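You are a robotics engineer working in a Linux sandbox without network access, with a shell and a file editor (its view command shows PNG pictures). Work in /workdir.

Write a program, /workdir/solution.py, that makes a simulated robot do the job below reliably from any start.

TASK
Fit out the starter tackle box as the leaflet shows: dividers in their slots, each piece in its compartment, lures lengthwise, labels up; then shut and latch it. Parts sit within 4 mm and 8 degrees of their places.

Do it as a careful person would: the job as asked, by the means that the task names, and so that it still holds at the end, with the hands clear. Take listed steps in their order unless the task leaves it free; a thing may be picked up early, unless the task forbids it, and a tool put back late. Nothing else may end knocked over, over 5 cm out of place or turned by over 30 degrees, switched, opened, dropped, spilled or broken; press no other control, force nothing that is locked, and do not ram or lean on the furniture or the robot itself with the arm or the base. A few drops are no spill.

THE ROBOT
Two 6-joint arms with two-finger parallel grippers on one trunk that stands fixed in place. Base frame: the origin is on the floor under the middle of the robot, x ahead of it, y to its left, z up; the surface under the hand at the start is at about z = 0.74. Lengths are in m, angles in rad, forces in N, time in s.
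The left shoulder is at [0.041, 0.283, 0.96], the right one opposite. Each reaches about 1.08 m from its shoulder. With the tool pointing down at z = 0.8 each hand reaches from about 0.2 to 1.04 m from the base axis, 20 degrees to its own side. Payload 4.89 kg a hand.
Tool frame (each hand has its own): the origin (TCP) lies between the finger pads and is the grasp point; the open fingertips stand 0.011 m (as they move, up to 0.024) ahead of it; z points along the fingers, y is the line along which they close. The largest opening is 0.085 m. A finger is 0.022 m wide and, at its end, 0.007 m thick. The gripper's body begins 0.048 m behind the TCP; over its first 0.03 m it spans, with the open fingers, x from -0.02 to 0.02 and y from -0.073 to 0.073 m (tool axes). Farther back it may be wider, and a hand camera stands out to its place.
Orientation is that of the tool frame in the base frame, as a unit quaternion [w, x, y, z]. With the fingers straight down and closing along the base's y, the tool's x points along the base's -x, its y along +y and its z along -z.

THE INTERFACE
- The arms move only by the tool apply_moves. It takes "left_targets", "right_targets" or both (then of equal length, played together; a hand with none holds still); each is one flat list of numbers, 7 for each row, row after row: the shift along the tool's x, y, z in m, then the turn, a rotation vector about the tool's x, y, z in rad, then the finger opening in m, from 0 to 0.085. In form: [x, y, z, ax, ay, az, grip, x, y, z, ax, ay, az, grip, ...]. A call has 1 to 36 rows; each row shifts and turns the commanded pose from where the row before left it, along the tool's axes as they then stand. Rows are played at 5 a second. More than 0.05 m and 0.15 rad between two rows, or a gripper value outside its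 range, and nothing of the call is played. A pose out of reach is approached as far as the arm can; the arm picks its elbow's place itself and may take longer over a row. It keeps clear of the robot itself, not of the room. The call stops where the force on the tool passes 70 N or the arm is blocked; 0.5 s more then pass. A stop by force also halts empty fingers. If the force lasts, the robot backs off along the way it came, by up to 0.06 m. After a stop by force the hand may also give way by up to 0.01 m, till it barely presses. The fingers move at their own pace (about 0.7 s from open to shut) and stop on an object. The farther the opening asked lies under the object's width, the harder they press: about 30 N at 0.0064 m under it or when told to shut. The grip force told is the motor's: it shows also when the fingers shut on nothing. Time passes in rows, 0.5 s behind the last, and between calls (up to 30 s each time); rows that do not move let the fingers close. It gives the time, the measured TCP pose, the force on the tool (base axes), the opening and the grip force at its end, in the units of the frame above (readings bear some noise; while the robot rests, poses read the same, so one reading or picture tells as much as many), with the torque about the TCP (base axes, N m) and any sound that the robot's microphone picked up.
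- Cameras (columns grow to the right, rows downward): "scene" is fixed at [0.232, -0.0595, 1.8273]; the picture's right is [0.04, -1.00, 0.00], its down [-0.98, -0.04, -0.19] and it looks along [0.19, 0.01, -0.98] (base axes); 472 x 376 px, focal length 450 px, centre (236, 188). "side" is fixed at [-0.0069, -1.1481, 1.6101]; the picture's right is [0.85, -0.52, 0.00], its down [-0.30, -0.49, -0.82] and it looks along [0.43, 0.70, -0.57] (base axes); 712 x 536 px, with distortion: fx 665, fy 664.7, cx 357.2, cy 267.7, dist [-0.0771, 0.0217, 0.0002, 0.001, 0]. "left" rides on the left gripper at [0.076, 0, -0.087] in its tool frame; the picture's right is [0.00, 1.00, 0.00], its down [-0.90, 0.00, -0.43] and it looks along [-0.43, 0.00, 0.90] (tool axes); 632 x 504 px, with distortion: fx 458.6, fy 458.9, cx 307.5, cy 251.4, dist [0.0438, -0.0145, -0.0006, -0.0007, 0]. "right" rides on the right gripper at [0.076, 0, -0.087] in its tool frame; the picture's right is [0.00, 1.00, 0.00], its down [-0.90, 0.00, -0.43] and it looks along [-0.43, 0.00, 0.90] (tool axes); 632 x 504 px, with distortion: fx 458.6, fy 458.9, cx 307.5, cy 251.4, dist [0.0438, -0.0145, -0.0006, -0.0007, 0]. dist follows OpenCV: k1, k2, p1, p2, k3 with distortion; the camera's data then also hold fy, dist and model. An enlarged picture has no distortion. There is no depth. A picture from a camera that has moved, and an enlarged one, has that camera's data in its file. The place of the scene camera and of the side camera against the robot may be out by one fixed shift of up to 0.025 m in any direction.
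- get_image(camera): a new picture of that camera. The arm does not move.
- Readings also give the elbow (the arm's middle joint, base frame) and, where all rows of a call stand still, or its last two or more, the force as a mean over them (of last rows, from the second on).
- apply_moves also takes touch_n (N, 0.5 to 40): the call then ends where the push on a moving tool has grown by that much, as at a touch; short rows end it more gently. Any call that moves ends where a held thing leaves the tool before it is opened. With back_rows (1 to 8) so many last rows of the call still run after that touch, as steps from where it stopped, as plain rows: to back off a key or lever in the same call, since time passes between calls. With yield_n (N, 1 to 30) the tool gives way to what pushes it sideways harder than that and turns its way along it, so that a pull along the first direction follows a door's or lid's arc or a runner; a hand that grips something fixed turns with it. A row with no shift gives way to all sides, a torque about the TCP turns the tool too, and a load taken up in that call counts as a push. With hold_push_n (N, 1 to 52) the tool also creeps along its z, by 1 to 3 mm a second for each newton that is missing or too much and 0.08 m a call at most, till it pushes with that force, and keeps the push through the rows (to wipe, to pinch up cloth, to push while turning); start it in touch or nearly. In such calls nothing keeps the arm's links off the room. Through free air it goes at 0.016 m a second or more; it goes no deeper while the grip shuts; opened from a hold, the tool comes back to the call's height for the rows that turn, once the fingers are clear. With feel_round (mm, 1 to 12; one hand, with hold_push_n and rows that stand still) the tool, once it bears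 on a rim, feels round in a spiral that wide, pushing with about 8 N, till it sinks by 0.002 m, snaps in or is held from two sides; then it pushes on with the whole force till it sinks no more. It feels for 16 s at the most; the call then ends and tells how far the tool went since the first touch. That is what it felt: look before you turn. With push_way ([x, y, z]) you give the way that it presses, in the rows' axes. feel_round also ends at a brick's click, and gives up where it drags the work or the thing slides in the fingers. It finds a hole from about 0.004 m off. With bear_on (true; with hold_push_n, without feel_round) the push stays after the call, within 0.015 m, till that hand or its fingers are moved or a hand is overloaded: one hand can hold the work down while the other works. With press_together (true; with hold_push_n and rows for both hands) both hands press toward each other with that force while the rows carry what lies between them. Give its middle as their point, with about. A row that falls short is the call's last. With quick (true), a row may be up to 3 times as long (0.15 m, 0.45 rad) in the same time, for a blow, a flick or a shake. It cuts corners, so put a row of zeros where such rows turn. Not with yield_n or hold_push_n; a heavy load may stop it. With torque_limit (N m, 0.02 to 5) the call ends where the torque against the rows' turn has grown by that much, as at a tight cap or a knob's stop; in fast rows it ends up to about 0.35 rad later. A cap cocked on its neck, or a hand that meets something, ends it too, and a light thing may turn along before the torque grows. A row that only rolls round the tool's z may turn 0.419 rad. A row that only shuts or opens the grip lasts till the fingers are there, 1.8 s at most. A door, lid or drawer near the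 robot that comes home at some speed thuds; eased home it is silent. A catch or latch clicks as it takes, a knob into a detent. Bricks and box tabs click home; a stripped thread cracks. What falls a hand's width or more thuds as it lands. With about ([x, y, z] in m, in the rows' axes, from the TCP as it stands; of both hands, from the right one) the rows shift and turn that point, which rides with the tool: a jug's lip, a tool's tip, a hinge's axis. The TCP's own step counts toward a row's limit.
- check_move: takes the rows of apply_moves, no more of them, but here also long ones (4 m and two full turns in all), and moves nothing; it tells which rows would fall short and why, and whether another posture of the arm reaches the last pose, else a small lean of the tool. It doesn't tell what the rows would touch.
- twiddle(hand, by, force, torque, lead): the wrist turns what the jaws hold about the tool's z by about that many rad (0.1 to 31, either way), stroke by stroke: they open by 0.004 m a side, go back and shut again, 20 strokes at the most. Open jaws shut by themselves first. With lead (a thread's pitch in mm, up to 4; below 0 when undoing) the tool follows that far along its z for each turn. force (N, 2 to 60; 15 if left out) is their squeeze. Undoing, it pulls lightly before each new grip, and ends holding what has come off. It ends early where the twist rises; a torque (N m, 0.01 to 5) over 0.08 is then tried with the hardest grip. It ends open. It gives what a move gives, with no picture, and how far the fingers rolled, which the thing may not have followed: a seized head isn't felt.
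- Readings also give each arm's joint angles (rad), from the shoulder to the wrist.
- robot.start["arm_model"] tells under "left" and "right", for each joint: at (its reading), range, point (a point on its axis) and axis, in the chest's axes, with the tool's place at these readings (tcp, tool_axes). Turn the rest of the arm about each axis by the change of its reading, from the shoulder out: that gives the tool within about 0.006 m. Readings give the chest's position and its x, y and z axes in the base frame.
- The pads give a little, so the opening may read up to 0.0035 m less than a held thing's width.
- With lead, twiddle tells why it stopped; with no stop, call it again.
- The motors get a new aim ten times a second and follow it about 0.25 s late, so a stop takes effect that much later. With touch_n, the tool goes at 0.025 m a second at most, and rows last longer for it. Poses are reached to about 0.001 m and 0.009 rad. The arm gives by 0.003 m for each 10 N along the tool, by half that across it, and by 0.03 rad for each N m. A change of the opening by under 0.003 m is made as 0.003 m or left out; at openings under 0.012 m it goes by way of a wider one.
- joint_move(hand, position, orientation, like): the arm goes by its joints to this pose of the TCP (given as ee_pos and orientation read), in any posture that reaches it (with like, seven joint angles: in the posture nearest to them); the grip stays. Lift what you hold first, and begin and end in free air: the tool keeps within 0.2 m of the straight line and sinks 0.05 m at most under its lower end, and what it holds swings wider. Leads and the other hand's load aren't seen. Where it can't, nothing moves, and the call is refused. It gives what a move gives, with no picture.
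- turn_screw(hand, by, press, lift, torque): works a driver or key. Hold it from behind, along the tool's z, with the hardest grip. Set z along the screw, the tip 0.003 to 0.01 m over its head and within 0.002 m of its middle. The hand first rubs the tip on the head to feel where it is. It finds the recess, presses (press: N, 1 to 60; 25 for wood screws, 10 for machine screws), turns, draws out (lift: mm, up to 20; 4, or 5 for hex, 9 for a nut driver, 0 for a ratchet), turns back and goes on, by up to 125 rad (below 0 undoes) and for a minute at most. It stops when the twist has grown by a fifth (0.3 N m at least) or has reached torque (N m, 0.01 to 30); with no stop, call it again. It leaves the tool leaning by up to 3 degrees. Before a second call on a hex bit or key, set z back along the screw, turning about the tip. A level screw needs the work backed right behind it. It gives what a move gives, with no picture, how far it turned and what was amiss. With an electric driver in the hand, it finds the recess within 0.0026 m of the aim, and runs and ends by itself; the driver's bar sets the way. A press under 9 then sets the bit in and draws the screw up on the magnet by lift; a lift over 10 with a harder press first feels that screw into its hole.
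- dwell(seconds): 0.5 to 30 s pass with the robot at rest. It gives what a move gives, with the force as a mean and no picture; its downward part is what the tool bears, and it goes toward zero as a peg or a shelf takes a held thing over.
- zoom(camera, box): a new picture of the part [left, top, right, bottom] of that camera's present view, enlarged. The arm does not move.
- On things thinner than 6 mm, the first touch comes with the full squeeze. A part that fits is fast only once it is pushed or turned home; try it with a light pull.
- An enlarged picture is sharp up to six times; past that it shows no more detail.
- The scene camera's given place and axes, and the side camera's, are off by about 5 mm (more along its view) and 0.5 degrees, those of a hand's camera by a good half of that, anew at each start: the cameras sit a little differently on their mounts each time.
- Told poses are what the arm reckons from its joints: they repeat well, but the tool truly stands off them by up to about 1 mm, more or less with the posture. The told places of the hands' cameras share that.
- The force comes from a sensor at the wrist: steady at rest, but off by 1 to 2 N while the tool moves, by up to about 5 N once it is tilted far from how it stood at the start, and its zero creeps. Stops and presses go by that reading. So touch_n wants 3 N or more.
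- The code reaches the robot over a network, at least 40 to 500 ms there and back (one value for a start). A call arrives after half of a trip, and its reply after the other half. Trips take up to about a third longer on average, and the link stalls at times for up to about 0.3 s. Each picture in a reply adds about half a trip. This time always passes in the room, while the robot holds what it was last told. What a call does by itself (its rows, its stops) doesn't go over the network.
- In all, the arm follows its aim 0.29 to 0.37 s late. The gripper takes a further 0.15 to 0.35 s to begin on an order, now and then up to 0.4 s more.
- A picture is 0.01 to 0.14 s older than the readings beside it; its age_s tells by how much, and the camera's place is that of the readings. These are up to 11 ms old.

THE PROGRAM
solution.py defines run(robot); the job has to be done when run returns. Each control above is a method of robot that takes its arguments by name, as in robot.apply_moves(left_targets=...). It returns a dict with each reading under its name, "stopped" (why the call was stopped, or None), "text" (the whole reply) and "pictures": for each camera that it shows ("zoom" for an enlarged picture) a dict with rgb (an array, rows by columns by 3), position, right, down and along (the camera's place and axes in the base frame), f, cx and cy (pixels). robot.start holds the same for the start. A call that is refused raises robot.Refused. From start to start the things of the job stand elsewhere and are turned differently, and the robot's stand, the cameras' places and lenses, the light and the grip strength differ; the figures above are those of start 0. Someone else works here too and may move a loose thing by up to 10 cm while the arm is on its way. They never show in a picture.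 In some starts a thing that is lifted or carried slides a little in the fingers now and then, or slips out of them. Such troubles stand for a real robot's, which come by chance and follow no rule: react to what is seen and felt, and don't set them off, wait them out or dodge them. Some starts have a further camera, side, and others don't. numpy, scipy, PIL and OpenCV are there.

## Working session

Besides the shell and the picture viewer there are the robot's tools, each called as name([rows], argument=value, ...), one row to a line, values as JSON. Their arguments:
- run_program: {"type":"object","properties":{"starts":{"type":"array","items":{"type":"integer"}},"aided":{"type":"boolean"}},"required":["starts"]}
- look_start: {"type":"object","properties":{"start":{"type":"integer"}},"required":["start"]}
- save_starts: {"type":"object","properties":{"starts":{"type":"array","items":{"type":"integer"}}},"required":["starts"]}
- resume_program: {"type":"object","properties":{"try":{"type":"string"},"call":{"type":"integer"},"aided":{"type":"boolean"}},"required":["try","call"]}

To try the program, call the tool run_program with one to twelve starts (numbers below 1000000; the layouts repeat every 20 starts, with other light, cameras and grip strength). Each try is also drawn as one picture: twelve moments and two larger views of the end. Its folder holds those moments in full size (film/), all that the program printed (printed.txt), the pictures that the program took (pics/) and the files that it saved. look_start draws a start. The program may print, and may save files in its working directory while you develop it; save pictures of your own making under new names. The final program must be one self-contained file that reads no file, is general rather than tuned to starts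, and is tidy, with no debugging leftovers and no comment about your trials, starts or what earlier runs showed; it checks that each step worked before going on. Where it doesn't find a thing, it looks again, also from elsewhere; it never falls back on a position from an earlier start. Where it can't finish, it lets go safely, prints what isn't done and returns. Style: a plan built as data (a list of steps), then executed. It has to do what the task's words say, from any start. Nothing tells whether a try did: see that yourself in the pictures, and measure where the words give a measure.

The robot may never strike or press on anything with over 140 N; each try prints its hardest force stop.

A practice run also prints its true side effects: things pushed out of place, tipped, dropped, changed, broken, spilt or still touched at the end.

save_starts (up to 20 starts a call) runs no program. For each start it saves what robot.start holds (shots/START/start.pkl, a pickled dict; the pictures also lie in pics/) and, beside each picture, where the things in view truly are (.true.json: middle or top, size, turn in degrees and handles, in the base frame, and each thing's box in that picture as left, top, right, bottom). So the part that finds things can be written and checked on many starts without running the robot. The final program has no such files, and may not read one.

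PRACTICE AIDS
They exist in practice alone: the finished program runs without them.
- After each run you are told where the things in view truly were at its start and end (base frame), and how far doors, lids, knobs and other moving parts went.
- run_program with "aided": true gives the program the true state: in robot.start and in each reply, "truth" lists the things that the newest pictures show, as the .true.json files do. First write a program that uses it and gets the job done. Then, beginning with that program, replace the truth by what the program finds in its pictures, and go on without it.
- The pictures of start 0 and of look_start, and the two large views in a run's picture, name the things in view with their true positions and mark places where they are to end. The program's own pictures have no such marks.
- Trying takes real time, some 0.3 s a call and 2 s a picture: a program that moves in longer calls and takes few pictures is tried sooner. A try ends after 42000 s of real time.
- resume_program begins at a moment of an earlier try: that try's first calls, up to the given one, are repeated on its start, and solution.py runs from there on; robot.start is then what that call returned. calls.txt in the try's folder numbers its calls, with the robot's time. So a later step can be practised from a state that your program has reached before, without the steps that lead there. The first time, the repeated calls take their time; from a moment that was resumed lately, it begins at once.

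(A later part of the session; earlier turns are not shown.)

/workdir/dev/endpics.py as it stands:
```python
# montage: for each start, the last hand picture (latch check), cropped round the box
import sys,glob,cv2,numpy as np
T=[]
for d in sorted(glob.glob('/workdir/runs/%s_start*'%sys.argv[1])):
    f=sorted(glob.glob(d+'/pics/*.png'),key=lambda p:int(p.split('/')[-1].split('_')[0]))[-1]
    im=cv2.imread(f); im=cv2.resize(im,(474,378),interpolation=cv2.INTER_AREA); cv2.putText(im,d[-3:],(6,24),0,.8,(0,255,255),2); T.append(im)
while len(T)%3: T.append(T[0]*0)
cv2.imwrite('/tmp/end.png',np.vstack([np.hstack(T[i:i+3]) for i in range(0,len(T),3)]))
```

run_program(starts=[350,351,352,353,354,355,356,357,358,359,360,361])

```text
start 350: the program ran to its end; ended at 1147 s after 585 calls; force stops 0; side effects: none; picture: runs/062_start350/film.png
truly, at the start (base frame, m): starter tackle box middle [0.54, 0.023, 0.76], turned -167.0 degrees; divider middle [0.63, 0.355, 0.762], turned -90.0 degrees; divider middle [0.63, 0.321, 0.762], turned -90.0 degrees; divider middle [0.63, 0.287, 0.762], turned -90.0 degrees; divider middle [0.63, 0.253, 0.762], turned -90.0 degrees; divider middle [0.63, 0.219, 0.762], turned -90.0 degrees; divider middle [0.63, 0.185, 0.762], turned -90.0 degrees; leader spool middle [0.795, 0.145, 0.749], turned -46.0 degrees; popper middle [0.55, -0.15, 0.749], turned 166.0 degrees; split shot tin middle [0.473, 0.236, 0.75], turned 141.0 degrees; bead jar middle [0.731, 0.425, 0.754], turned 80.0 degrees; bobber middle [0.507, -0.385, 0.756], turned 35.0 degrees; crankbait middle [0.57, -0.319, 0.748], turned -26.0 degrees; crankbait middle [0.731, -0.332, 0.748], turned -15.0 degrees; cannonball sinker middle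 [0.689, -0.127, 0.753], turned -4.0 degrees; hook tin middle [0.721, 0.343, 0.75], turned 103.0 degrees
truly, at the end (base frame, m): starter tackle box middle [0.54, 0.021, 0.76], turned -165.0 degrees; divider middle [0.608, -0.025, 0.761], turned -165.0 degrees; divider middle [0.501, -0.052, 0.761], turned -165.0 degrees; divider middle [0.593, 0.034, 0.761], turned -166.0 degrees; divider middle [0.522, 0.016, 0.761], turned -166.0 degrees; divider middle [0.542, 0.085, 0.761], turned -165.0 degrees; divider middle [0.471, 0.066, 0.761], turned -166.0 degrees; leader spool middle [0.634, -0.018, 0.753], turned -124.0 degrees; popper middle [0.554, -0.039, 0.753], turned -167.0 degrees; split shot tin middle [0.474, -0.059, 0.754], turned 74.0 degrees; bead jar middle [0.62, 0.041, 0.758], turned 95.0 degrees; bobber middle [0.557, 0.026, 0.76], turned -40.0 degrees; crankbait middle [0.477, 0.004, 0.752], turned -166.0 degrees; crankbait middle [0.587, 0.096, 0.752], turned -166.0 degrees; cannonball sinker middle [0.505, 0.075, 0.757], turned -76.0 degrees; hook tin middle [0.444, 0.06, 0.754], turned 113.0 degrees
stow divider 5: the left hand did not get there: stopped in row 4 (left hand): the held thing left the tool; the commanded pose is now the measured one
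stow divider 5: the divider 5 has slipped out
stow sinker: the sinker has not come along
The box is fitted out, shut and latched.

start 351: the program ran to its end; ended at 991 s after 483 calls; force stops 0; side effects: none; picture: runs/062_start351/film.png
truly, at the start (base frame, m): starter tackle box middle [0.67, -0.047, 0.76], turned -108.0 degrees; divider middle [0.732, 0.353, 0.762], turned -99.0 degrees; divider middle [0.726, 0.319, 0.762], turned -99.0 degrees; divider middle [0.721, 0.286, 0.762], turned -99.0 degrees; divider middle [0.715, 0.252, 0.762], turned -99.0 degrees; divider middle [0.71, 0.219, 0.762], turned -99.0 degrees; divider middle [0.704, 0.185, 0.762], turned -99.0 degrees; leader spool middle [0.95, 0.263, 0.749], turned 123.0 degrees; popper middle [0.543, -0.254, 0.749], turned -86.0 degrees; split shot tin middle [0.61, 0.319, 0.75], turned -12.0 degrees; bead jar middle [0.483, 0.129, 0.754], turned 79.0 degrees; bobber middle [0.66, -0.385, 0.756], turned 149.0 degrees; crankbait middle [0.555, -0.403, 0.748], turned -92.0 degrees; crankbait middle [0.858, -0.283, 0.748], turned 105.0 degrees; cannonball sinker middle [0.682, -0.258, 0.753], turned 165.0 degrees; hook tin middle [0.564, 0.408, 0.75], turned -51.0 degrees
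truly, at the end (base frame, m): starter tackle box middle [0.674, -0.055, 0.76], turned -110.0 degrees; divider middle [0.75, -0.023, 0.761], turned -110.0 degrees; divider middle [0.714, -0.128, 0.761], turned -110.0 degrees; divider middle [0.692, -0.003, 0.761], turned -110.0 degrees; divider middle [0.668, -0.072, 0.761], turned -110.0 degrees; divider middle [0.622, -0.017, 0.761], turned -109.0 degrees; divider middle [0.598, -0.087, 0.761], turned -110.0 degrees; leader spool middle [0.759, 0.002, 0.753], turned -15.0 degrees; popper middle [0.731, -0.076, 0.753], turned -111.0 degrees; split shot tin middle [0.704, -0.154, 0.754], turned -31.0 degrees; bead jar middle [0.701, 0.023, 0.758], turned 90.0 degrees; bobber middle [0.682, -0.039, 0.76], turned 124.0 degrees; crankbait middle [0.653, -0.116, 0.752], turned -110.0 degrees; crankbait middle [0.641, 0.027, 0.754], turned -109.0 degrees; cannonball sinker middle [0.611, -0.052, 0.757], turned 146.0 degrees; hook tin middle [0.588, -0.112, 0.754], turned -49.0 degrees
The box is fitted out, shut and latched.

start 352: the program ran to its end; ended at 844 s after 470 calls; force stops 0; side effects: none; picture: runs/062_start352/film.png
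truly, at the start (base frame, m): starter tackle box middle [0.549, -0.091, 0.76], turned 79.0 degrees; divider middle [0.515, 0.27, 0.762], turned -95.0 degrees; divider middle [0.512, 0.237, 0.762], turned -95.0 degrees; divider middle [0.509, 0.203, 0.762], turned -95.0 degrees; divider middle [0.505, 0.169, 0.762], turned -95.0 degrees; divider middle [0.502, 0.135, 0.762], turned -95.0 degrees; divider middle [0.499, 0.101, 0.762], turned -95.0 degrees; leader spool middle [0.344, 0.258, 0.749], turned 172.0 degrees; popper middle [0.31, -0.475, 0.749], turned -141.0 degrees; split shot tin middle [0.521, 0.388, 0.75], turned 22.0 degrees; bead jar middle [0.716, 0.258, 0.754], turned 123.0 degrees; bobber middle [0.414, -0.288, 0.756], turned 162.0 degrees; crankbait middle [0.34, -0.32, 0.748], turned 138.0 degrees; crankbait middle [0.458, -0.417, 0.748], turned 105.0 degrees; cannonball sinker middle [0.348, -0.171, 0.753], turned 95.0 degrees; hook tin middle [0.644, 0.12, 0.75], turned -35.0 degrees
truly, at the end (base frame, m): starter tackle box middle [0.552, -0.092, 0.76], turned 79.0 degrees; divider middle [0.481, -0.134, 0.761], turned -101.0 degrees; divider middle [0.502, -0.025, 0.761], turned -101.0 degrees; divider middle [0.541, -0.145, 0.761], turned -101.0 degrees; divider middle [0.555, -0.074, 0.761], turned -101.0 degrees; divider middle [0.608, -0.121, 0.761], turned -101.0 degrees; divider middle [0.623, -0.049, 0.761], turned -101.0 degrees; leader spool middle [0.475, -0.16, 0.753], turned 156.0 degrees; popper middle [0.491, -0.08, 0.753], turned 78.0 degrees; split shot tin middle [0.508, 0.002, 0.754], turned 9.0 degrees; bead jar middle [0.537, -0.172, 0.758], turned 111.0 degrees; bobber middle [0.549, -0.109, 0.76], turned 151.0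 degrees; crankbait middle [0.564, -0.027, 0.752], turned 79.0 degrees; crankbait middle [0.599, -0.166, 0.752], turned 78.0 degrees; cannonball sinker middle [0.615, -0.085, 0.757], turned 85.0 degrees; hook tin middle [0.627, -0.023, 0.754], turned -46.0 degrees
stow popper: the right hand cannot take the popper to its place
The box is fitted out, shut and latched.

start 353: the program ran to its end; ended at 990 s after 503 calls; force stops 0; side effects: none; picture: runs/062_start353/film.png
truly, at the start (base frame, m): starter tackle box middle [0.711, -0.04, 0.76], turned -49.0 degrees; divider middle [0.676, 0.311, 0.762], turned -109.0 degrees; divider middle [0.665, 0.279, 0.762], turned -109.0 degrees; divider middle [0.654, 0.247, 0.762], turned -109.0 degrees; divider middle [0.643, 0.214, 0.762], turned -109.0 degrees; divider middle [0.632, 0.182, 0.762], turned -109.0 degrees; divider middle [0.621, 0.15, 0.762], turned -109.0 degrees; leader spool middle [0.408, 0.057, 0.749], turned 34.0 degrees; popper middle [0.567, -0.456, 0.749], turned 168.0 degrees; split shot tin middle [0.526, 0.405, 0.75], turned -119.0 degrees; bead jar middle [0.696, 0.428, 0.754], turned -69.0 degrees; bobber middle [0.53, -0.235, 0.756], turned 18.0 degrees; crankbait middle [0.715, -0.447, 0.748], turned 166.0 degrees; crankbait middle [0.542, -0.373, 0.748], turned -131.0 degrees; cannonball sinker middle [0.758, -0.218, 0.753], turned -101.0 degrees; hook tin middle [0.505, 0.312, 0.75], turned -2.0 degrees
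truly, at the end (base frame, m): starter tackle box middle [0.711, -0.039, 0.76], turned -50.0 degrees; divider middle [0.722, 0.043, 0.761], turned -50.0 degrees; divider middle [0.792, -0.041, 0.761], turned -50.0 degrees; divider middle [0.675, 0.003, 0.761], turned -50.0 degrees; divider middle [0.723, -0.053, 0.761], turned -50.0 degrees; divider middle [0.653, -0.064, 0.761], turned -50.0 degrees; divider middle [0.699, -0.12, 0.761], turned -50.0 degrees; leader spool middle [0.703, 0.065, 0.753], turned 73.0 degrees; popper middle [0.758, 0.001, 0.753], turned -52.0 degrees; split shot tin middle [0.81, -0.063, 0.754], turned -114.0 degrees; bead jar middle [0.658, 0.024, 0.758], turned -60.0 degrees; bobber middle [0.699, -0.025, 0.76], turned 39.0 degrees; crankbait middle [0.753, -0.088, 0.752], turned -51.0 degrees; crankbait middle [0.623, -0.028, 0.752], turned -51.0 degrees; cannonball sinker middle [0.676, -0.092, 0.757], turned -128.0 degrees; hook tin middle [0.718, -0.14, 0.754], turned 13.0 degrees
stow divider 3: the divider 3 has not come along
stow sinker: the right hand did not get there: stopped in row 3 (right hand): the held thing left the tool; the commanded pose is now the measured one
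stow sinker: the sinker has slipped out
stow sinker: the sinker had to be drawn clear
The box is fitted out, shut and latched.

start 354: the program ran to its end; ended at 1088 s after 553 calls; force stops 0; side effects: none; picture: runs/062_start354/film.png
truly, at the start (base frame, m): starter tackle box middle [0.554, -0.03, 0.76], turned -13.0 degrees; divider middle [0.611, 0.336, 0.762], turned -75.0 degrees; divider middle [0.62, 0.304, 0.762], turned -75.0 degrees; divider middle [0.629, 0.271, 0.762], turned -75.0 degrees; divider middle [0.638, 0.238, 0.762], turned -75.0 degrees; divider middle [0.646, 0.205, 0.762], turned -75.0 degrees; divider middle [0.655, 0.172, 0.762], turned -75.0 degrees; leader spool middle [0.44, 0.144, 0.749], turned 33.0 degrees; popper middle [0.485, -0.296, 0.749], turned 61.0 degrees; split shot tin middle [0.537, 0.477, 0.75], turned 57.0 degrees; bead jar middle [0.428, 0.351, 0.754], turned 40.0 degrees; bobber middle [0.555, -0.31, 0.756], turned -76.0 degrees; crankbait middle [0.749, -0.253, 0.748], turned -81.0 degrees; crankbait middle [0.457, -0.444, 0.748], turned -141.0 degrees; cannonball sinker middle [0.398, -0.208, 0.753], turned -40.0 degrees; hook tin middle [0.513, 0.292, 0.75], turned 41.0 degrees
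truly, at the end (base frame, m): starter tackle box middle [0.551, -0.038, 0.76], turned -12.0 degrees; divider middle [0.51, 0.033, 0.761], turned -12.0 degrees; divider middle [0.618, 0.01, 0.761], turned -12.0 degrees; divider middle [0.498, -0.027, 0.761], turned -12.0 degrees; divider middle [0.569, -0.042, 0.761], turned -12.0 degrees; divider middle [0.521, -0.094, 0.761], turned -12.0 degrees; divider middle [0.593, -0.109, 0.761], turned -12.0 degrees; leader spool middle [0.482, 0.038, 0.753], turned -39.0 degrees; popper middle [0.565, 0.021, 0.753], turned -13.0 degrees; split shot tin middle [0.645, 0.004, 0.754], turned 136.0 degrees; bead jar middle [0.47, -0.022, 0.758], turned 22.0 degrees; bobber middle [0.534, -0.034, 0.76], turned 3.0 degrees; crankbait middle [0.614, -0.051, 0.752], turned -12.0 degrees; crankbait middle [0.476, -0.084, 0.752], turned -17.0 degrees; cannonball sinker middle [0.557, -0.103, 0.757], turned 40.0 degrees; hook tin middle [0.618, -0.113, 0.754], turned 30.0 degrees
stow split shot tin: the split shot tin is no longer where it was
stow purple crankbait: the right hand did not get there: stopped in row 18 (right hand): the held thing left the tool; the commanded pose is now the measured one
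stow purple crankbait: the purple crankbait has slipped out
The box is fitted out, shut and latched.

start 355: the program ran to its end; ended at 1225 s after 578 calls; force stops 0; side effects: none; picture: runs/062_start355/film.png
truly, at the start (base frame, m): starter tackle box middle [0.741, -0.045, 0.76], turned 2.0 degrees; divider middle [0.65, 0.272, 0.762], turned -87.0 degrees; divider middle [0.652, 0.238, 0.762], turned -87.0 degrees; divider middle [0.653, 0.204, 0.762], turned -87.0 degrees; divider middle [0.655, 0.17, 0.762], turned -87.0 degrees; divider middle [0.657, 0.136, 0.762], turned -87.0 degrees; divider middle [0.658, 0.102, 0.762], turned -87.0 degrees; leader spool middle [0.48, 0.226, 0.749], turned -76.0 degrees; popper middle [0.594, -0.483, 0.749], turned 120.0 degrees; split shot tin middle [0.911, 0.077, 0.75], turned 31.0 degrees; bead jar middle [0.458, 0.313, 0.754], turned -103.0 degrees; bobber middle [0.649, -0.232, 0.756], turned -49.0 degrees; crankbait middle [0.572, -0.14, 0.748], turned -125.0 degrees; crankbait middle [0.47, -0.288, 0.748], turned -62.0 degrees; cannonball sinker middle [0.49, -0.217, 0.753], turned 14.0 degrees; hook tin middle [0.804, 0.208, 0.75], turned -113.0 degrees
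truly, at the end (base frame, m): starter tackle box middle [0.747, -0.062, 0.76], turned 2.0 degrees; divider middle [0.69, -0.004, 0.761], turned 2.0 degrees; divider middle [0.8, 0.001, 0.761], turned -178.0 degrees; divider middle [0.693, -0.064, 0.761], turned -177.0 degrees; divider middle [0.765, -0.062, 0.761], turned -178.0 degrees; divider middle [0.732, -0.125, 0.761], turned -178.0 degrees; divider middle [0.805, -0.122, 0.761], turned 2.0 degrees; leader spool middle [0.662, -0.005, 0.753], turned 13.0 degrees; popper middle [0.744, -0.001, 0.753], turned 1.0 degrees; split shot tin middle [0.827, 0.002, 0.754], turned 5.0 degrees; bead jar middle [0.665, -0.064, 0.758], turned -99.0 degrees; bobber middle [0.729, -0.063, 0.76], turned -137.0 degrees; crankbait middle [0.811, -0.059, 0.752], turned 2.0 degrees; crankbait middle [0.685, -0.125, 0.752], turned 2.0 degrees; cannonball sinker middle [0.769, -0.123, 0.757], turned -44.0 degrees; hook tin middle [0.832, -0.121, 0.754], turned -18.0 degrees
The box is fitted out, shut and latched.

start 356: the program ran to its end; ended at 1497 s after 630 calls; force stops 0; side effects: none; picture: runs/062_start356/film.png
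truly, at the start (base frame, m): starter tackle box middle [0.557, -0.078, 0.76], turned 35.0 degrees; divider middle [0.581, 0.28, 0.762], turned -88.0 degrees; divider middle [0.582, 0.246, 0.762], turned -88.0 degrees; divider middle [0.583, 0.212, 0.762], turned -88.0 degrees; divider middle [0.584, 0.178, 0.762], turned -88.0 degrees; divider middle [0.585, 0.144, 0.762], turned -88.0 degrees; divider middle [0.586, 0.11, 0.762], turned -88.0 degrees; leader spool middle [0.411, 0.185, 0.749], turned -48.0 degrees; popper middle [0.663, -0.389, 0.749], turned 103.0 degrees; split shot tin middle [0.424, 0.277, 0.75], turned 1.0 degrees; bead jar middle [0.348, 0.351, 0.754], turned 150.0 degrees; bobber middle [0.439, -0.287, 0.756], turned 16.0 degrees; crankbait middle [0.355, -0.224, 0.748], turned -133.0 degrees; crankbait middle [0.479, -0.385, 0.748], turned -65.0 degrees; cannonball sinker middle [0.33, -0.155, 0.753], turned -155.0 degrees; hook tin middle [0.73, 0.235, 0.75], turned 39.0 degrees
truly, at the end (base frame, m): starter tackle box middle [0.557, -0.078, 0.76], turned 35.0 degrees; divider middle [0.477, -0.06, 0.761], turned -145.0 degrees; divider middle [0.567, 0.004, 0.761], turned -145.0 degrees; divider middle [0.512, -0.11, 0.761], turned -145.0 degrees; divider middle [0.572, -0.067, 0.761], turned -145.0 degrees; divider middle [0.578, -0.138, 0.761], turned -145.0 degrees; divider middle [0.638, -0.096, 0.761], turned -145.0 degrees; leader spool middle [0.453, -0.077, 0.753], turned 174.0 degrees; popper middle [0.521, -0.029, 0.753], turned 34.0 degrees; split shot tin middle [0.59, 0.02, 0.754], turned -41.0 degrees; bead jar middle [0.49, -0.124, 0.758], turned 149.0 degrees; bobber middle [0.543, -0.088, 0.76], turned -10.0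 degrees; crankbait middle [0.611, -0.04, 0.752], turned 34.0 degrees; crankbait middle [0.538, -0.165, 0.752], turned 35.0 degrees; cannonball sinker middle [0.608, -0.117, 0.757], turned -178.0 degrees; hook tin middle [0.66, -0.079, 0.754], turned 39.0 degrees
stow divider 1: the divider 1 has not come along
stow leader spool: the leader spool has not come along
stow split shot tin: the left hand did not get there: stopped in row 13 (left hand): the held thing left the tool; the commanded pose is now the measured one
stow split shot tin: the split shot tin has slipped out
stow bead jar: the bead jar is no longer where it was
The box is fitted out, shut and latched.

start 357: the program ran to its end; ended at 2034 s after 390 calls; force stops 0; side effects: none; picture: runs/062_start357/film.png
truly, at the start (base frame, m): starter tackle box middle [0.539, 0.009, 0.76], turned 147.0 degrees; divider middle [0.578, 0.352, 0.762], turned -89.0 degrees; divider middle [0.578, 0.318, 0.762], turned -89.0 degrees; divider middle [0.579, 0.284, 0.762], turned -89.0 degrees; divider middle [0.579, 0.25, 0.762], turned -89.0 degrees; divider middle [0.579, 0.216, 0.762], turned -89.0 degrees; divider middle [0.58, 0.182, 0.762], turned -89.0 degrees; leader spool middle [0.438, 0.235, 0.749], turned 162.0 degrees; popper middle [0.709, -0.339, 0.749], turned 110.0 degrees; split shot tin middle [0.672, 0.316, 0.75], turned 0.0 degrees; bead jar middle [0.664, 0.449, 0.754], turned -25.0 degrees; bobber middle [0.439, -0.228, 0.756], turned 162.0 degrees; crankbait middle [0.508, -0.245, 0.748], turned -118.0 degrees; crankbait middle [0.369, -0.388, 0.748], turned 152.0 degrees; cannonball sinker middle [0.539, -0.352, 0.753], turned -143.0 degrees; hook tin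 middle [0.341, 0.108, 0.75], turned -31.0 degrees
truly, at the end (base frame, m): starter tackle box middle [0.539, 0.01, 0.76], turned 147.0 degrees; divider middle [0.551, -0.071, 0.761], turned -33.0 degrees; divider middle [0.46, -0.012, 0.761], turned -33.0 degrees; divider middle [0.585, -0.021, 0.761], turned -33.0 degrees; divider middle [0.524, 0.02, 0.761], turned -33.0 degrees; divider middle [0.586, 0.051, 0.761], turned -33.0 degrees; divider middle [0.551, 0.14, 0.741], turned 46.0 degrees; leader spool middle [0.438, 0.235, 0.749], turned 162.0 degrees; popper middle [0.709, -0.339, 0.749], turned 110.0 degrees; split shot tin middle [0.672, 0.316, 0.75], turned 0.0 degrees; bead jar middle [0.664, 0.449, 0.754], turned -25.0 degrees; bobber middle [0.439, -0.228, 0.756], turned 162.0 degrees; crankbait middle [0.508, -0.245, 0.748], turned -118.0 degrees; crankbait middle [0.369, -0.388, 0.748], turned 152.0 degrees; cannonball sinker middle [0.539, -0.352, 0.753], turned -143.0 degrees; hook tin middle [0.341, 0.108, 0.75], turned -31.0 degrees
ivider 6: no hand can take the divider 6 where it seems to be
make room round the divider 6: no fingertip can get onto the divider 6
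stow divider 6: no hand can take the divider 6 where it seems to be
make room round the divider 6: no fingertip can get onto the divider 6
stow divider 6: no hand can take the divider 6 where it seems to be
make room round the divider 6: no fingertip can get onto the divider 6
stow divider 6: no hand can take the divider 6 where it seems to be
make room round the divider 6: no fingertip can get onto the divider 6
stow divider 6: no hand can take the divider 6 where it seems to be
make room round the divider 6: no fingertip can get onto the divider 6
stow divider 6: no hand can take the divider 6 where it seems to be
make room round the divider 6: no fingertip can get onto the divider 6
stow divider 6: no hand can take the divider 6 where it seems to be
make room round the divider 6: no fingertip can get onto the divider 6
stow divider 6: no hand can take the divider 6 where it seems to be
make room round the divider 6: no fingertip can get onto the divider 6
stow divider 6: no hand can take the divider 6 where it seems to be
make room round the divider 6: no fingertip can get onto the divider 6
stow divider 6: no hand can take the divider 6 where it seems to be
make room round the divider 6: no fingertip can get onto the divider 6
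stow divider 6: no hand can take the divider 6 where it seems to be
make room round the divider 6: no fingertip can get onto the divider 6
stow divider 6: no hand can take the divider 6 where it seems to be
make room round the divider 6: no fingertip can get onto the divider 6
stow divider 6: no hand can take the divider 6 where it seems to be
make room round the divider 6: no fingertip can get onto the divider 6
stow divider 6: no hand can take the divider 6 where it seems to be
make room round the divider 6: no fingertip can get onto the divider 6
stow divider 6: no hand can take the divider 6 where it seems to be
make room round the divider 6: no fingertip can get onto the divider 6
stow divider 6: no hand can take the divider 6 where it seems to be
make room round the divider 6: no fingertip can get onto the divider 6
stow divider 6: no hand can take the divider 6 where it seems to be
Not done: stow divider 6, stow leader spool, stow split shot tin, stow bead jar, stow hook tin, stow popper, stow green crankbait, stow purple crankbait, stow bobber, stow sinker, restore dividers, shut lid, latch

start 358: the program ran to its end; ended at 816 s after 489 calls; force stops 0; side effects: none; picture: runs/062_start358/film.png
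truly, at the start (base frame, m): starter tackle box middle [0.554, -0.143, 0.76], turned -114.0 degrees; divider middle [0.553, 0.25, 0.762], turned -70.0 degrees; divider middle [0.565, 0.218, 0.762], turned -70.0 degrees; divider middle [0.576, 0.186, 0.762], turned -70.0 degrees; divider middle [0.588, 0.154, 0.762], turned -70.0 degrees; divider middle [0.599, 0.122, 0.762], turned -70.0 degrees; divider middle [0.61, 0.09, 0.762], turned -70.0 degrees; leader spool middle [0.41, 0.11, 0.749], turned -96.0 degrees; popper middle [0.562, -0.379, 0.749], turned 133.0 degrees; split shot tin middle [0.754, 0.023, 0.75], turned 97.0 degrees; bead jar middle [0.739, 0.199, 0.754], turned -71.0 degrees; bobber middle [0.516, -0.457, 0.756], turned -66.0 degrees; crankbait middle [0.562, -0.574, 0.748], turned -29.0 degrees; crankbait middle [0.44, -0.363, 0.748], turned -178.0 degrees; cannonball sinker middle [0.423, -0.496, 0.753], turned 124.0 degrees; hook tin middle [0.455, 0.251, 0.75], turned -18.0 degrees
truly, at the end (base frame, m): starter tackle box middle [0.556, -0.143, 0.76], turned -114.0 degrees; divider middle [0.634, -0.118, 0.761], turned -114.0 degrees; divider middle [0.589, -0.218, 0.761], turned -114.0 degrees; divider middle [0.578, -0.093, 0.761], turned -114.0 degrees; divider middle [0.548, -0.159, 0.761], turned -114.0 degrees; divider middle [0.507, -0.102, 0.761], turned -114.0 degrees; divider middle [0.477, -0.169, 0.761], turned -114.0 degrees; leader spool middle [0.644, -0.093, 0.753], turned -124.0 degrees; popper middle [0.61, -0.169, 0.753], turned -114.0 degrees; split shot tin middle [0.577, -0.242, 0.754], turned 76.0 degrees; bead jar middle [0.588, -0.068, 0.758], turned -67.0 degrees; bobber middle [0.564, -0.127, 0.76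], turned -93.0 degrees; crankbait middle [0.529, -0.203, 0.752], turned -114.0 degrees; crankbait middle [0.526, -0.061, 0.752], turned -114.0 degrees; cannonball sinker middle [0.492, -0.135, 0.757], turned 100.0 degrees; hook tin middle [0.466, -0.195, 0.754], turned -17.0 degrees
The box is fitted out, shut and latched.

start 359: the program ran to its end; ended at 1250 s after 565 calls; force stops 0; side effects: none; picture: runs/062_start359/film.png
truly, at the start (base frame, m): starter tackle box middle [0.677, -0.099, 0.76], turned -21.0 degrees; divider middle [0.658, 0.24, 0.762], turned -86.0 degrees; divider middle [0.66, 0.206, 0.762], turned -86.0 degrees; divider middle [0.663, 0.172, 0.762], turned -86.0 degrees; divider middle [0.665, 0.139, 0.762], turned -86.0 degrees; divider middle [0.668, 0.105, 0.762], turned -86.0 degrees; divider middle [0.671, 0.071, 0.762], turned -86.0 degrees; leader spool middle [0.469, -0.036, 0.749], turned -151.0 degrees; popper middle [0.431, -0.199, 0.749], turned 76.0 degrees; split shot tin middle [0.458, 0.154, 0.75], turned -27.0 degrees; bead jar middle [0.516, 0.292, 0.754], turned -58.0 degrees; bobber middle [0.677, -0.483, 0.756], turned -50.0 degrees; crankbait middle [0.462, -0.1, 0.748], turned -8.0 degrees; crankbait middle [0.544, -0.418, 0.748], turned 167.0 degrees; cannonball sinker middle [0.619, -0.366, 0.753], turned 8.0 degrees; hook tin middle [0.812, 0.271, 0.75], turned 164.0 degrees
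truly, at the end (base frame, m): starter tackle box middle [0.677, -0.114, 0.76], turned -18.0 degrees; divider middle [0.644, -0.038, 0.761], turned -18.0 degrees; divider middle [0.748, -0.072, 0.761], turned -18.0 degrees; divider middle [0.625, -0.096, 0.761], turned -18.0 degrees; divider middle [0.694, -0.119, 0.761], turned -18.0 degrees; divider middle [0.642, -0.166, 0.761], turned -18.0 degrees; divider middle [0.711, -0.189, 0.761], turned -18.0 degrees; leader spool middle [0.618, -0.03, 0.753], turned -144.0 degrees; popper middle [0.698, -0.056, 0.753], turned -19.0 degrees; split shot tin middle [0.775, -0.081, 0.754], turned 43.0 degrees; bead jar middle [0.598, -0.088, 0.758], turned -48.0 degrees; bobber middle [0.66, -0.109, 0.76], turned 22.0 degrees; crankbait middle [0.739, -0.133, 0.752], turned -19.0 degrees; crankbait middle [0.599, -0.152, 0.752], turned -19.0 degrees; cannonball sinker middle [0.677, -0.178, 0.757], turned 140.0 degrees; hook tin middle [0.737, -0.197, 0.754], turned -87.0 degrees
The box is fitted out, shut and latched.

start 360: the program ran to its end; ended at 1050 s after 538 calls; force stops 0; side effects: none; picture: runs/062_start360/film.png
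truly, at the start (base frame, m): starter tackle box middle [0.495, -0.094, 0.76], turned -110.0 degrees; divider middle [0.53, 0.255, 0.762], turned -90.0 degrees; divider middle [0.53, 0.221, 0.762], turned -90.0 degrees; divider middle [0.53, 0.187, 0.762], turned -90.0 degrees; divider middle [0.53, 0.153, 0.762], turned -90.0 degrees; divider middle [0.53, 0.119, 0.762], turned -90.0 degrees; divider middle [0.53, 0.085, 0.762], turned -90.0 degrees; leader spool middle [0.417, 0.203, 0.749], turned 67.0 degrees; popper middle [0.588, -0.504, 0.749], turned 14.0 degrees; split shot tin middle [0.385, 0.097, 0.75], turned -139.0 degrees; bead jar middle [0.615, 0.186, 0.754], turned -73.0 degrees; bobber middle [0.615, -0.28, 0.756], turned -121.0 degrees; crankbait middle [0.452, -0.296, 0.748], turned 112.0 degrees; crankbait middle [0.313, -0.195, 0.748], turned -27.0 degrees; cannonball sinker middle [0.465, -0.431, 0.753], turned -106.0 degrees; hook tin middle [0.305, 0.007, 0.75], turned -106.0 degrees
truly, at the end (base frame, m): starter tackle box middle [0.498, -0.1, 0.76], turned -109.0 degrees; divider middle [0.574, -0.068, 0.761], turned -109.0 degrees; divider middle [0.538, -0.172, 0.761], turned -109.0 degrees; divider middle [0.516, -0.048, 0.761], turned -109.0 degrees; divider middle [0.492, -0.117, 0.761], turned -109.0 degrees; divider middle [0.446, -0.063, 0.761], turned -110.0 degrees; divider middle [0.422, -0.132, 0.761], turned -109.0 degrees; leader spool middle [0.582, -0.041, 0.753], turned 46.0 degrees; popper middle [0.555, -0.122, 0.753], turned -110.0 degrees; split shot tin middle [0.528, -0.198, 0.754], turned 89.0 degrees; bead jar middle [0.525, -0.023, 0.758], turned -64.0 degrees; bobber middle [0.503, -0.082, 0.76],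 turned -139.0 degrees; crankbait middle [0.477, -0.161, 0.752], turned -109.0 degrees; crankbait middle [0.462, -0.018, 0.752], turned -110.0 degrees; cannonball sinker middle [0.432, -0.097, 0.757], turned -125.0 degrees; hook tin middle [0.413, -0.157, 0.754], turned -87.0 degrees
stow divider 2: the divider 2 has not come along
stow divider 5: the divider 5 has not come along
stow split shot tin: the split shot tin has not come along
stow sinker: the sinker has not come along
The box is fitted out, shut and latched.

start 361: the program ran to its end; ended at 1187 s after 601 calls; force stops 0; side effects: none; picture: runs/062_start361/film.png
truly, at the start (base frame, m): starter tackle box middle [0.661, -0.011, 0.76], turned 4.0 degrees; divider middle [0.554, 0.315, 0.762], turned -58.0 degrees; divider middle [0.572, 0.286, 0.762], turned -58.0 degrees; divider middle [0.59, 0.257, 0.762], turned -58.0 degrees; divider middle [0.608, 0.228, 0.762], turned -58.0 degrees; divider middle [0.626, 0.2, 0.762], turned -58.0 degrees; divider middle [0.644, 0.171, 0.762], turned -58.0 degrees; leader spool middle [0.5, 0.012, 0.749], turned 80.0 degrees; popper middle [0.391, -0.331, 0.749], turned 132.0 degrees; split shot tin middle [0.377, 0.074, 0.75], turned -130.0 degrees; bead jar middle [0.322, 0.194, 0.754], turned 3.0 degrees; bobber middle [0.624, -0.285, 0.756], turned 32.0 degrees; crankbait middle [0.394, -0.024, 0.748], turned 174.0 degrees; crankbait middle [0.492, -0.069, 0.748], turned -112.0 degrees; cannonball sinker middle [0.528, -0.388, 0.753], turned 5.0 degrees; hook tin middle [0.427, 0.2, 0.75], turned 143.0 degrees
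truly, at the end (base frame, m): starter tackle box middle [0.663, -0.027, 0.76], turned 3.0 degrees; divider middle [0.604, 0.031, 0.761], turned 3.0 degrees; divider middle [0.715, 0.037, 0.761], turned 3.0 degrees; divider middle [0.608, -0.03, 0.761], turned -176.0 degrees; divider middle [0.681, -0.026, 0.761], turned -177.0 degrees; divider middle [0.649, -0.089, 0.761], turned -176.0 degrees; divider middle [0.721, -0.085, 0.761], turned -177.0 degrees; leader spool middle [0.577, 0.028, 0.753], turned 170.0 degrees; popper middle [0.659, 0.034, 0.753], turned 3.0 degrees; split shot tin middle [0.743, 0.039, 0.754], turned 147.0 degrees; bead jar middle [0.581, -0.032, 0.758], turned 6.0 degrees; bobber middle [0.645, -0.03, 0.76], turned -51.0 degrees; crankbait middle [0.727, -0.022, 0.752], turned 3.0 degrees; crankbait middle [0.602, -0.091, 0.752], turned 2.0 degrees; cannonball sinker middle [0.686, -0.087, 0.757], turned -80.0 degrees; hook tin middle [0.75, -0.083, 0.754], turned -126.0 degrees
stow leader spool: the leader spool is no longer where it was
stow sinker: the sinker has slipped out
The box is fitted out, shut and latched.
```

```bash
cd /workdir && python dev/judge.py <<'E'
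350 540 21 760 -165;608 -25 761 -165;501 -52 761 -165;593 34 761 -166;522 16 761 -166;542 85 761 -165;471 66 761 -166;634 -18 753 -124;554 -39 753 -167;474 -59 754 74;620 41 758 95;557 26 760 -40;477 4 752 -166;587 96 752 -166;505 75 757 -76;444 60 754 113
351 674 -55 760 -110;750 -23 761 -110;714 -128 761 -110;692 -3 761 -110;668 -72 761 -110;622 -17 761 -109;598 -87 761 -110;759 2 753 -15;731 -76 753 -111;704 -154 754 -31;701 23 758 90;682 -39 760 124;653 -116 752 -110;641 27 754 -109;611 -52 757 146;588 -112 754 -49
352 552 -92 760 79;481 -134 761 -101;502 -25 761 -101;541 -145 761 -101;555 -74 761 -101;608 -121 761 -101;623 -49 761 -101;475 -160 753 156;491 -80 753 78;508 2 754 9;537 -172 758 111;549 -109 760 151;564 -27 752 79;599 -166 752 78;615 -85 757 85;627 -23 754 -46
353 711 -39 760 -50;722 43 761 -50;792 -41 761 -50;675 3 761 -50;723 -53 761 -50;653 -64 761 -50;699 -120 761 -50;703 65 753 73;758 1 753 -52;810 -63 754 -114;658 24 758 -60;699 -25 760 39;753 -88 752 -51;623 -28 752 -51;676 -92 757 -128;718 -140 754 13
354 551 -38 760 -12;510 33 761 -12;618 10 761 -12;498 -27 761 -12;569 -42 761 -12;521 -94 761 -12;593 -109 761 -12;482 38 753 -39;565 21 753 -13;645 4 754 136;470 -22 758 22;534 -34 760 3;614 -51 752 -12;476 -84 752 -17;557 -103 757 40;618 -113 754 30
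355 747 -62 760 2;690 -4 761 2;800 1 761 -178;693 -64 761 -177;765 -62 761 -178;732 -125 761 -178;805 -122 761 2;662 -5 753 13;744 -1 753 1;827 2 754 5;665 -64 758 -99;729 -63 760 -137;811 -59 752 2;685 -125 752 2;769 -123 757 -44;832 -121 754 -18
356 557 -78 760 35;477 -60 761 -145;567 4 761 -145;512 -110 761 -145;572 -67 761 -145;578 -138 761 -145;638 -96 761 -145;453 -77 753 174;521 -29 753 34;590 20 754 -41;490 -124 758 149;543 -88 760 -10;611 -40 752 34;538 -165 752 35;608 -117 757 -178;660 -79 754 39
358 556 -143 760 -114;634 -118 761 -114;589 -218 761 -114;578 -93 761 -114;548 -159 761 -114;507 -102 761 -114;477 -169 761 -114;644 -93 753 -124;610 -169 753 -114;577 -242 754 76;588 -68 758 -67;564 -127 760 -93;529 -203 752 -114;526 -61 752 -114;492 -135 757 100;466 -195 754 -17
359 677 -114 760 -18;644 -38 761 -18;748 -72 761 -18;625 -96 761 -18;694 -119 761 -18;642 -166 761 -18;711 -189 761 -18;618 -30 753 -144;698 -56 753 -19;775 -81 754 43;598 -88 758 -48;660 -109 760 22;739 -133 752 -19;599 -152 752 -19;677 -178 757 140;737 -197 754 -87
360 498 -100 760 -109;574 -68 761 -109;538 -172 761 -109;516 -48 761 -109;492 -117 761 -109;446 -63 761 -110;422 -132 761 -109;582 -41 753 46;555 -122 753 -110;528 -198 754 89;525 -23 758 -64;503 -82 760 -139;477 -161 752 -109;462 -18 752 -110;432 -97 757 -125;413 -157 754 -87
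361 663 -27 760 3;604 31 761 3;715 37 761 3;608 -30 761 -176;681 -26 761 -177;649 -89 761 -176;721 -85 761 -177;577 28 753 170;659 34 753 3;743 39 754 147;581 -32 758 6;645 -30 760 -51;727 -22 752 3;602 -91 752 2;686 -87 757 -80;750 -83 754 -126
E
python dev/endpics.py 062; head -8 runs/062_start357/printed.txt; ls runs/062_start357/pics | grep png | tail -3
```

```text
350 dividers max 1.3 mm 1 deg z {761} | pieces sinker 2.1 popper 1.6 leader 1.4 | lures 2 deg dz 0
351 dividers max 1.3 mm 1 deg z {761} | pieces purple 3.2 bobber 2.3 hook t 1.1 | lures 1 deg dz 2
352 dividers max 1.7 mm 0 deg z {761} | pieces green  1.9 leader 1.8 bead j 1.4 | lures 1 deg dz 0
353 dividers max 1.0 mm 0 deg z {761} | pieces leader 2.0 hook t 1.5 purple 1.2 | lures 2 deg dz 0
354 dividers max 1.0 mm 0 deg z {761} | pieces hook t 2.1 sinker 1.7 popper 1.6 | lures 5 deg dz 0
355 dividers max 1.5 mm 1 deg z {761} | pieces sinker 1.5 bead j 1.4 hook t 1.4 | lures 1 deg dz 0
356 dividers max 1.0 mm 0 deg z {761} | pieces bead j 1.9 purple 1.9 green  1.7 | lures 1 deg dz 0
358 dividers max 1.3 mm 0 deg z {761} | pieces popper 2.1 split  1.8 purple 1.6 | lures 0 deg dz 0
359 dividers max 1.2 mm 0 deg z {761} | pieces popper 2.3 purple 2.0 sinker 1.4 | lures 1 deg dz 0
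360 dividers max 0.5 mm 1 deg z {761} | pieces sinker 2.4 popper 2.2 purple 1.4 | lures 1 deg dz 0
361 dividers max 0.9 mm 1 deg z {761} | pieces bobber 2.0 green  1.4 sinker 1.3 | lures 1 deg dz 0
stow divider 6: the left hand did not get there: stopped in row 4 (left hand): the held thing left the tool; the commanded pose is now the measured one
stow divider 6: the divider 6 has slipped out
make room round the divider 6: no fingertip can get onto the divider 6
stow divider 6: no hand can take the divider 6 where it seems to be
make room round the divider 6: no fingertip can get onto the divider 6
stow divider 6: no hand can take the divider 6 where it seems to be
make room round the divider 6: no fingertip can get onto the divider 6
stow divider 6: no hand can take the divider 6 where it seems to be
444_left.png
447_left.png
449_left.png
```

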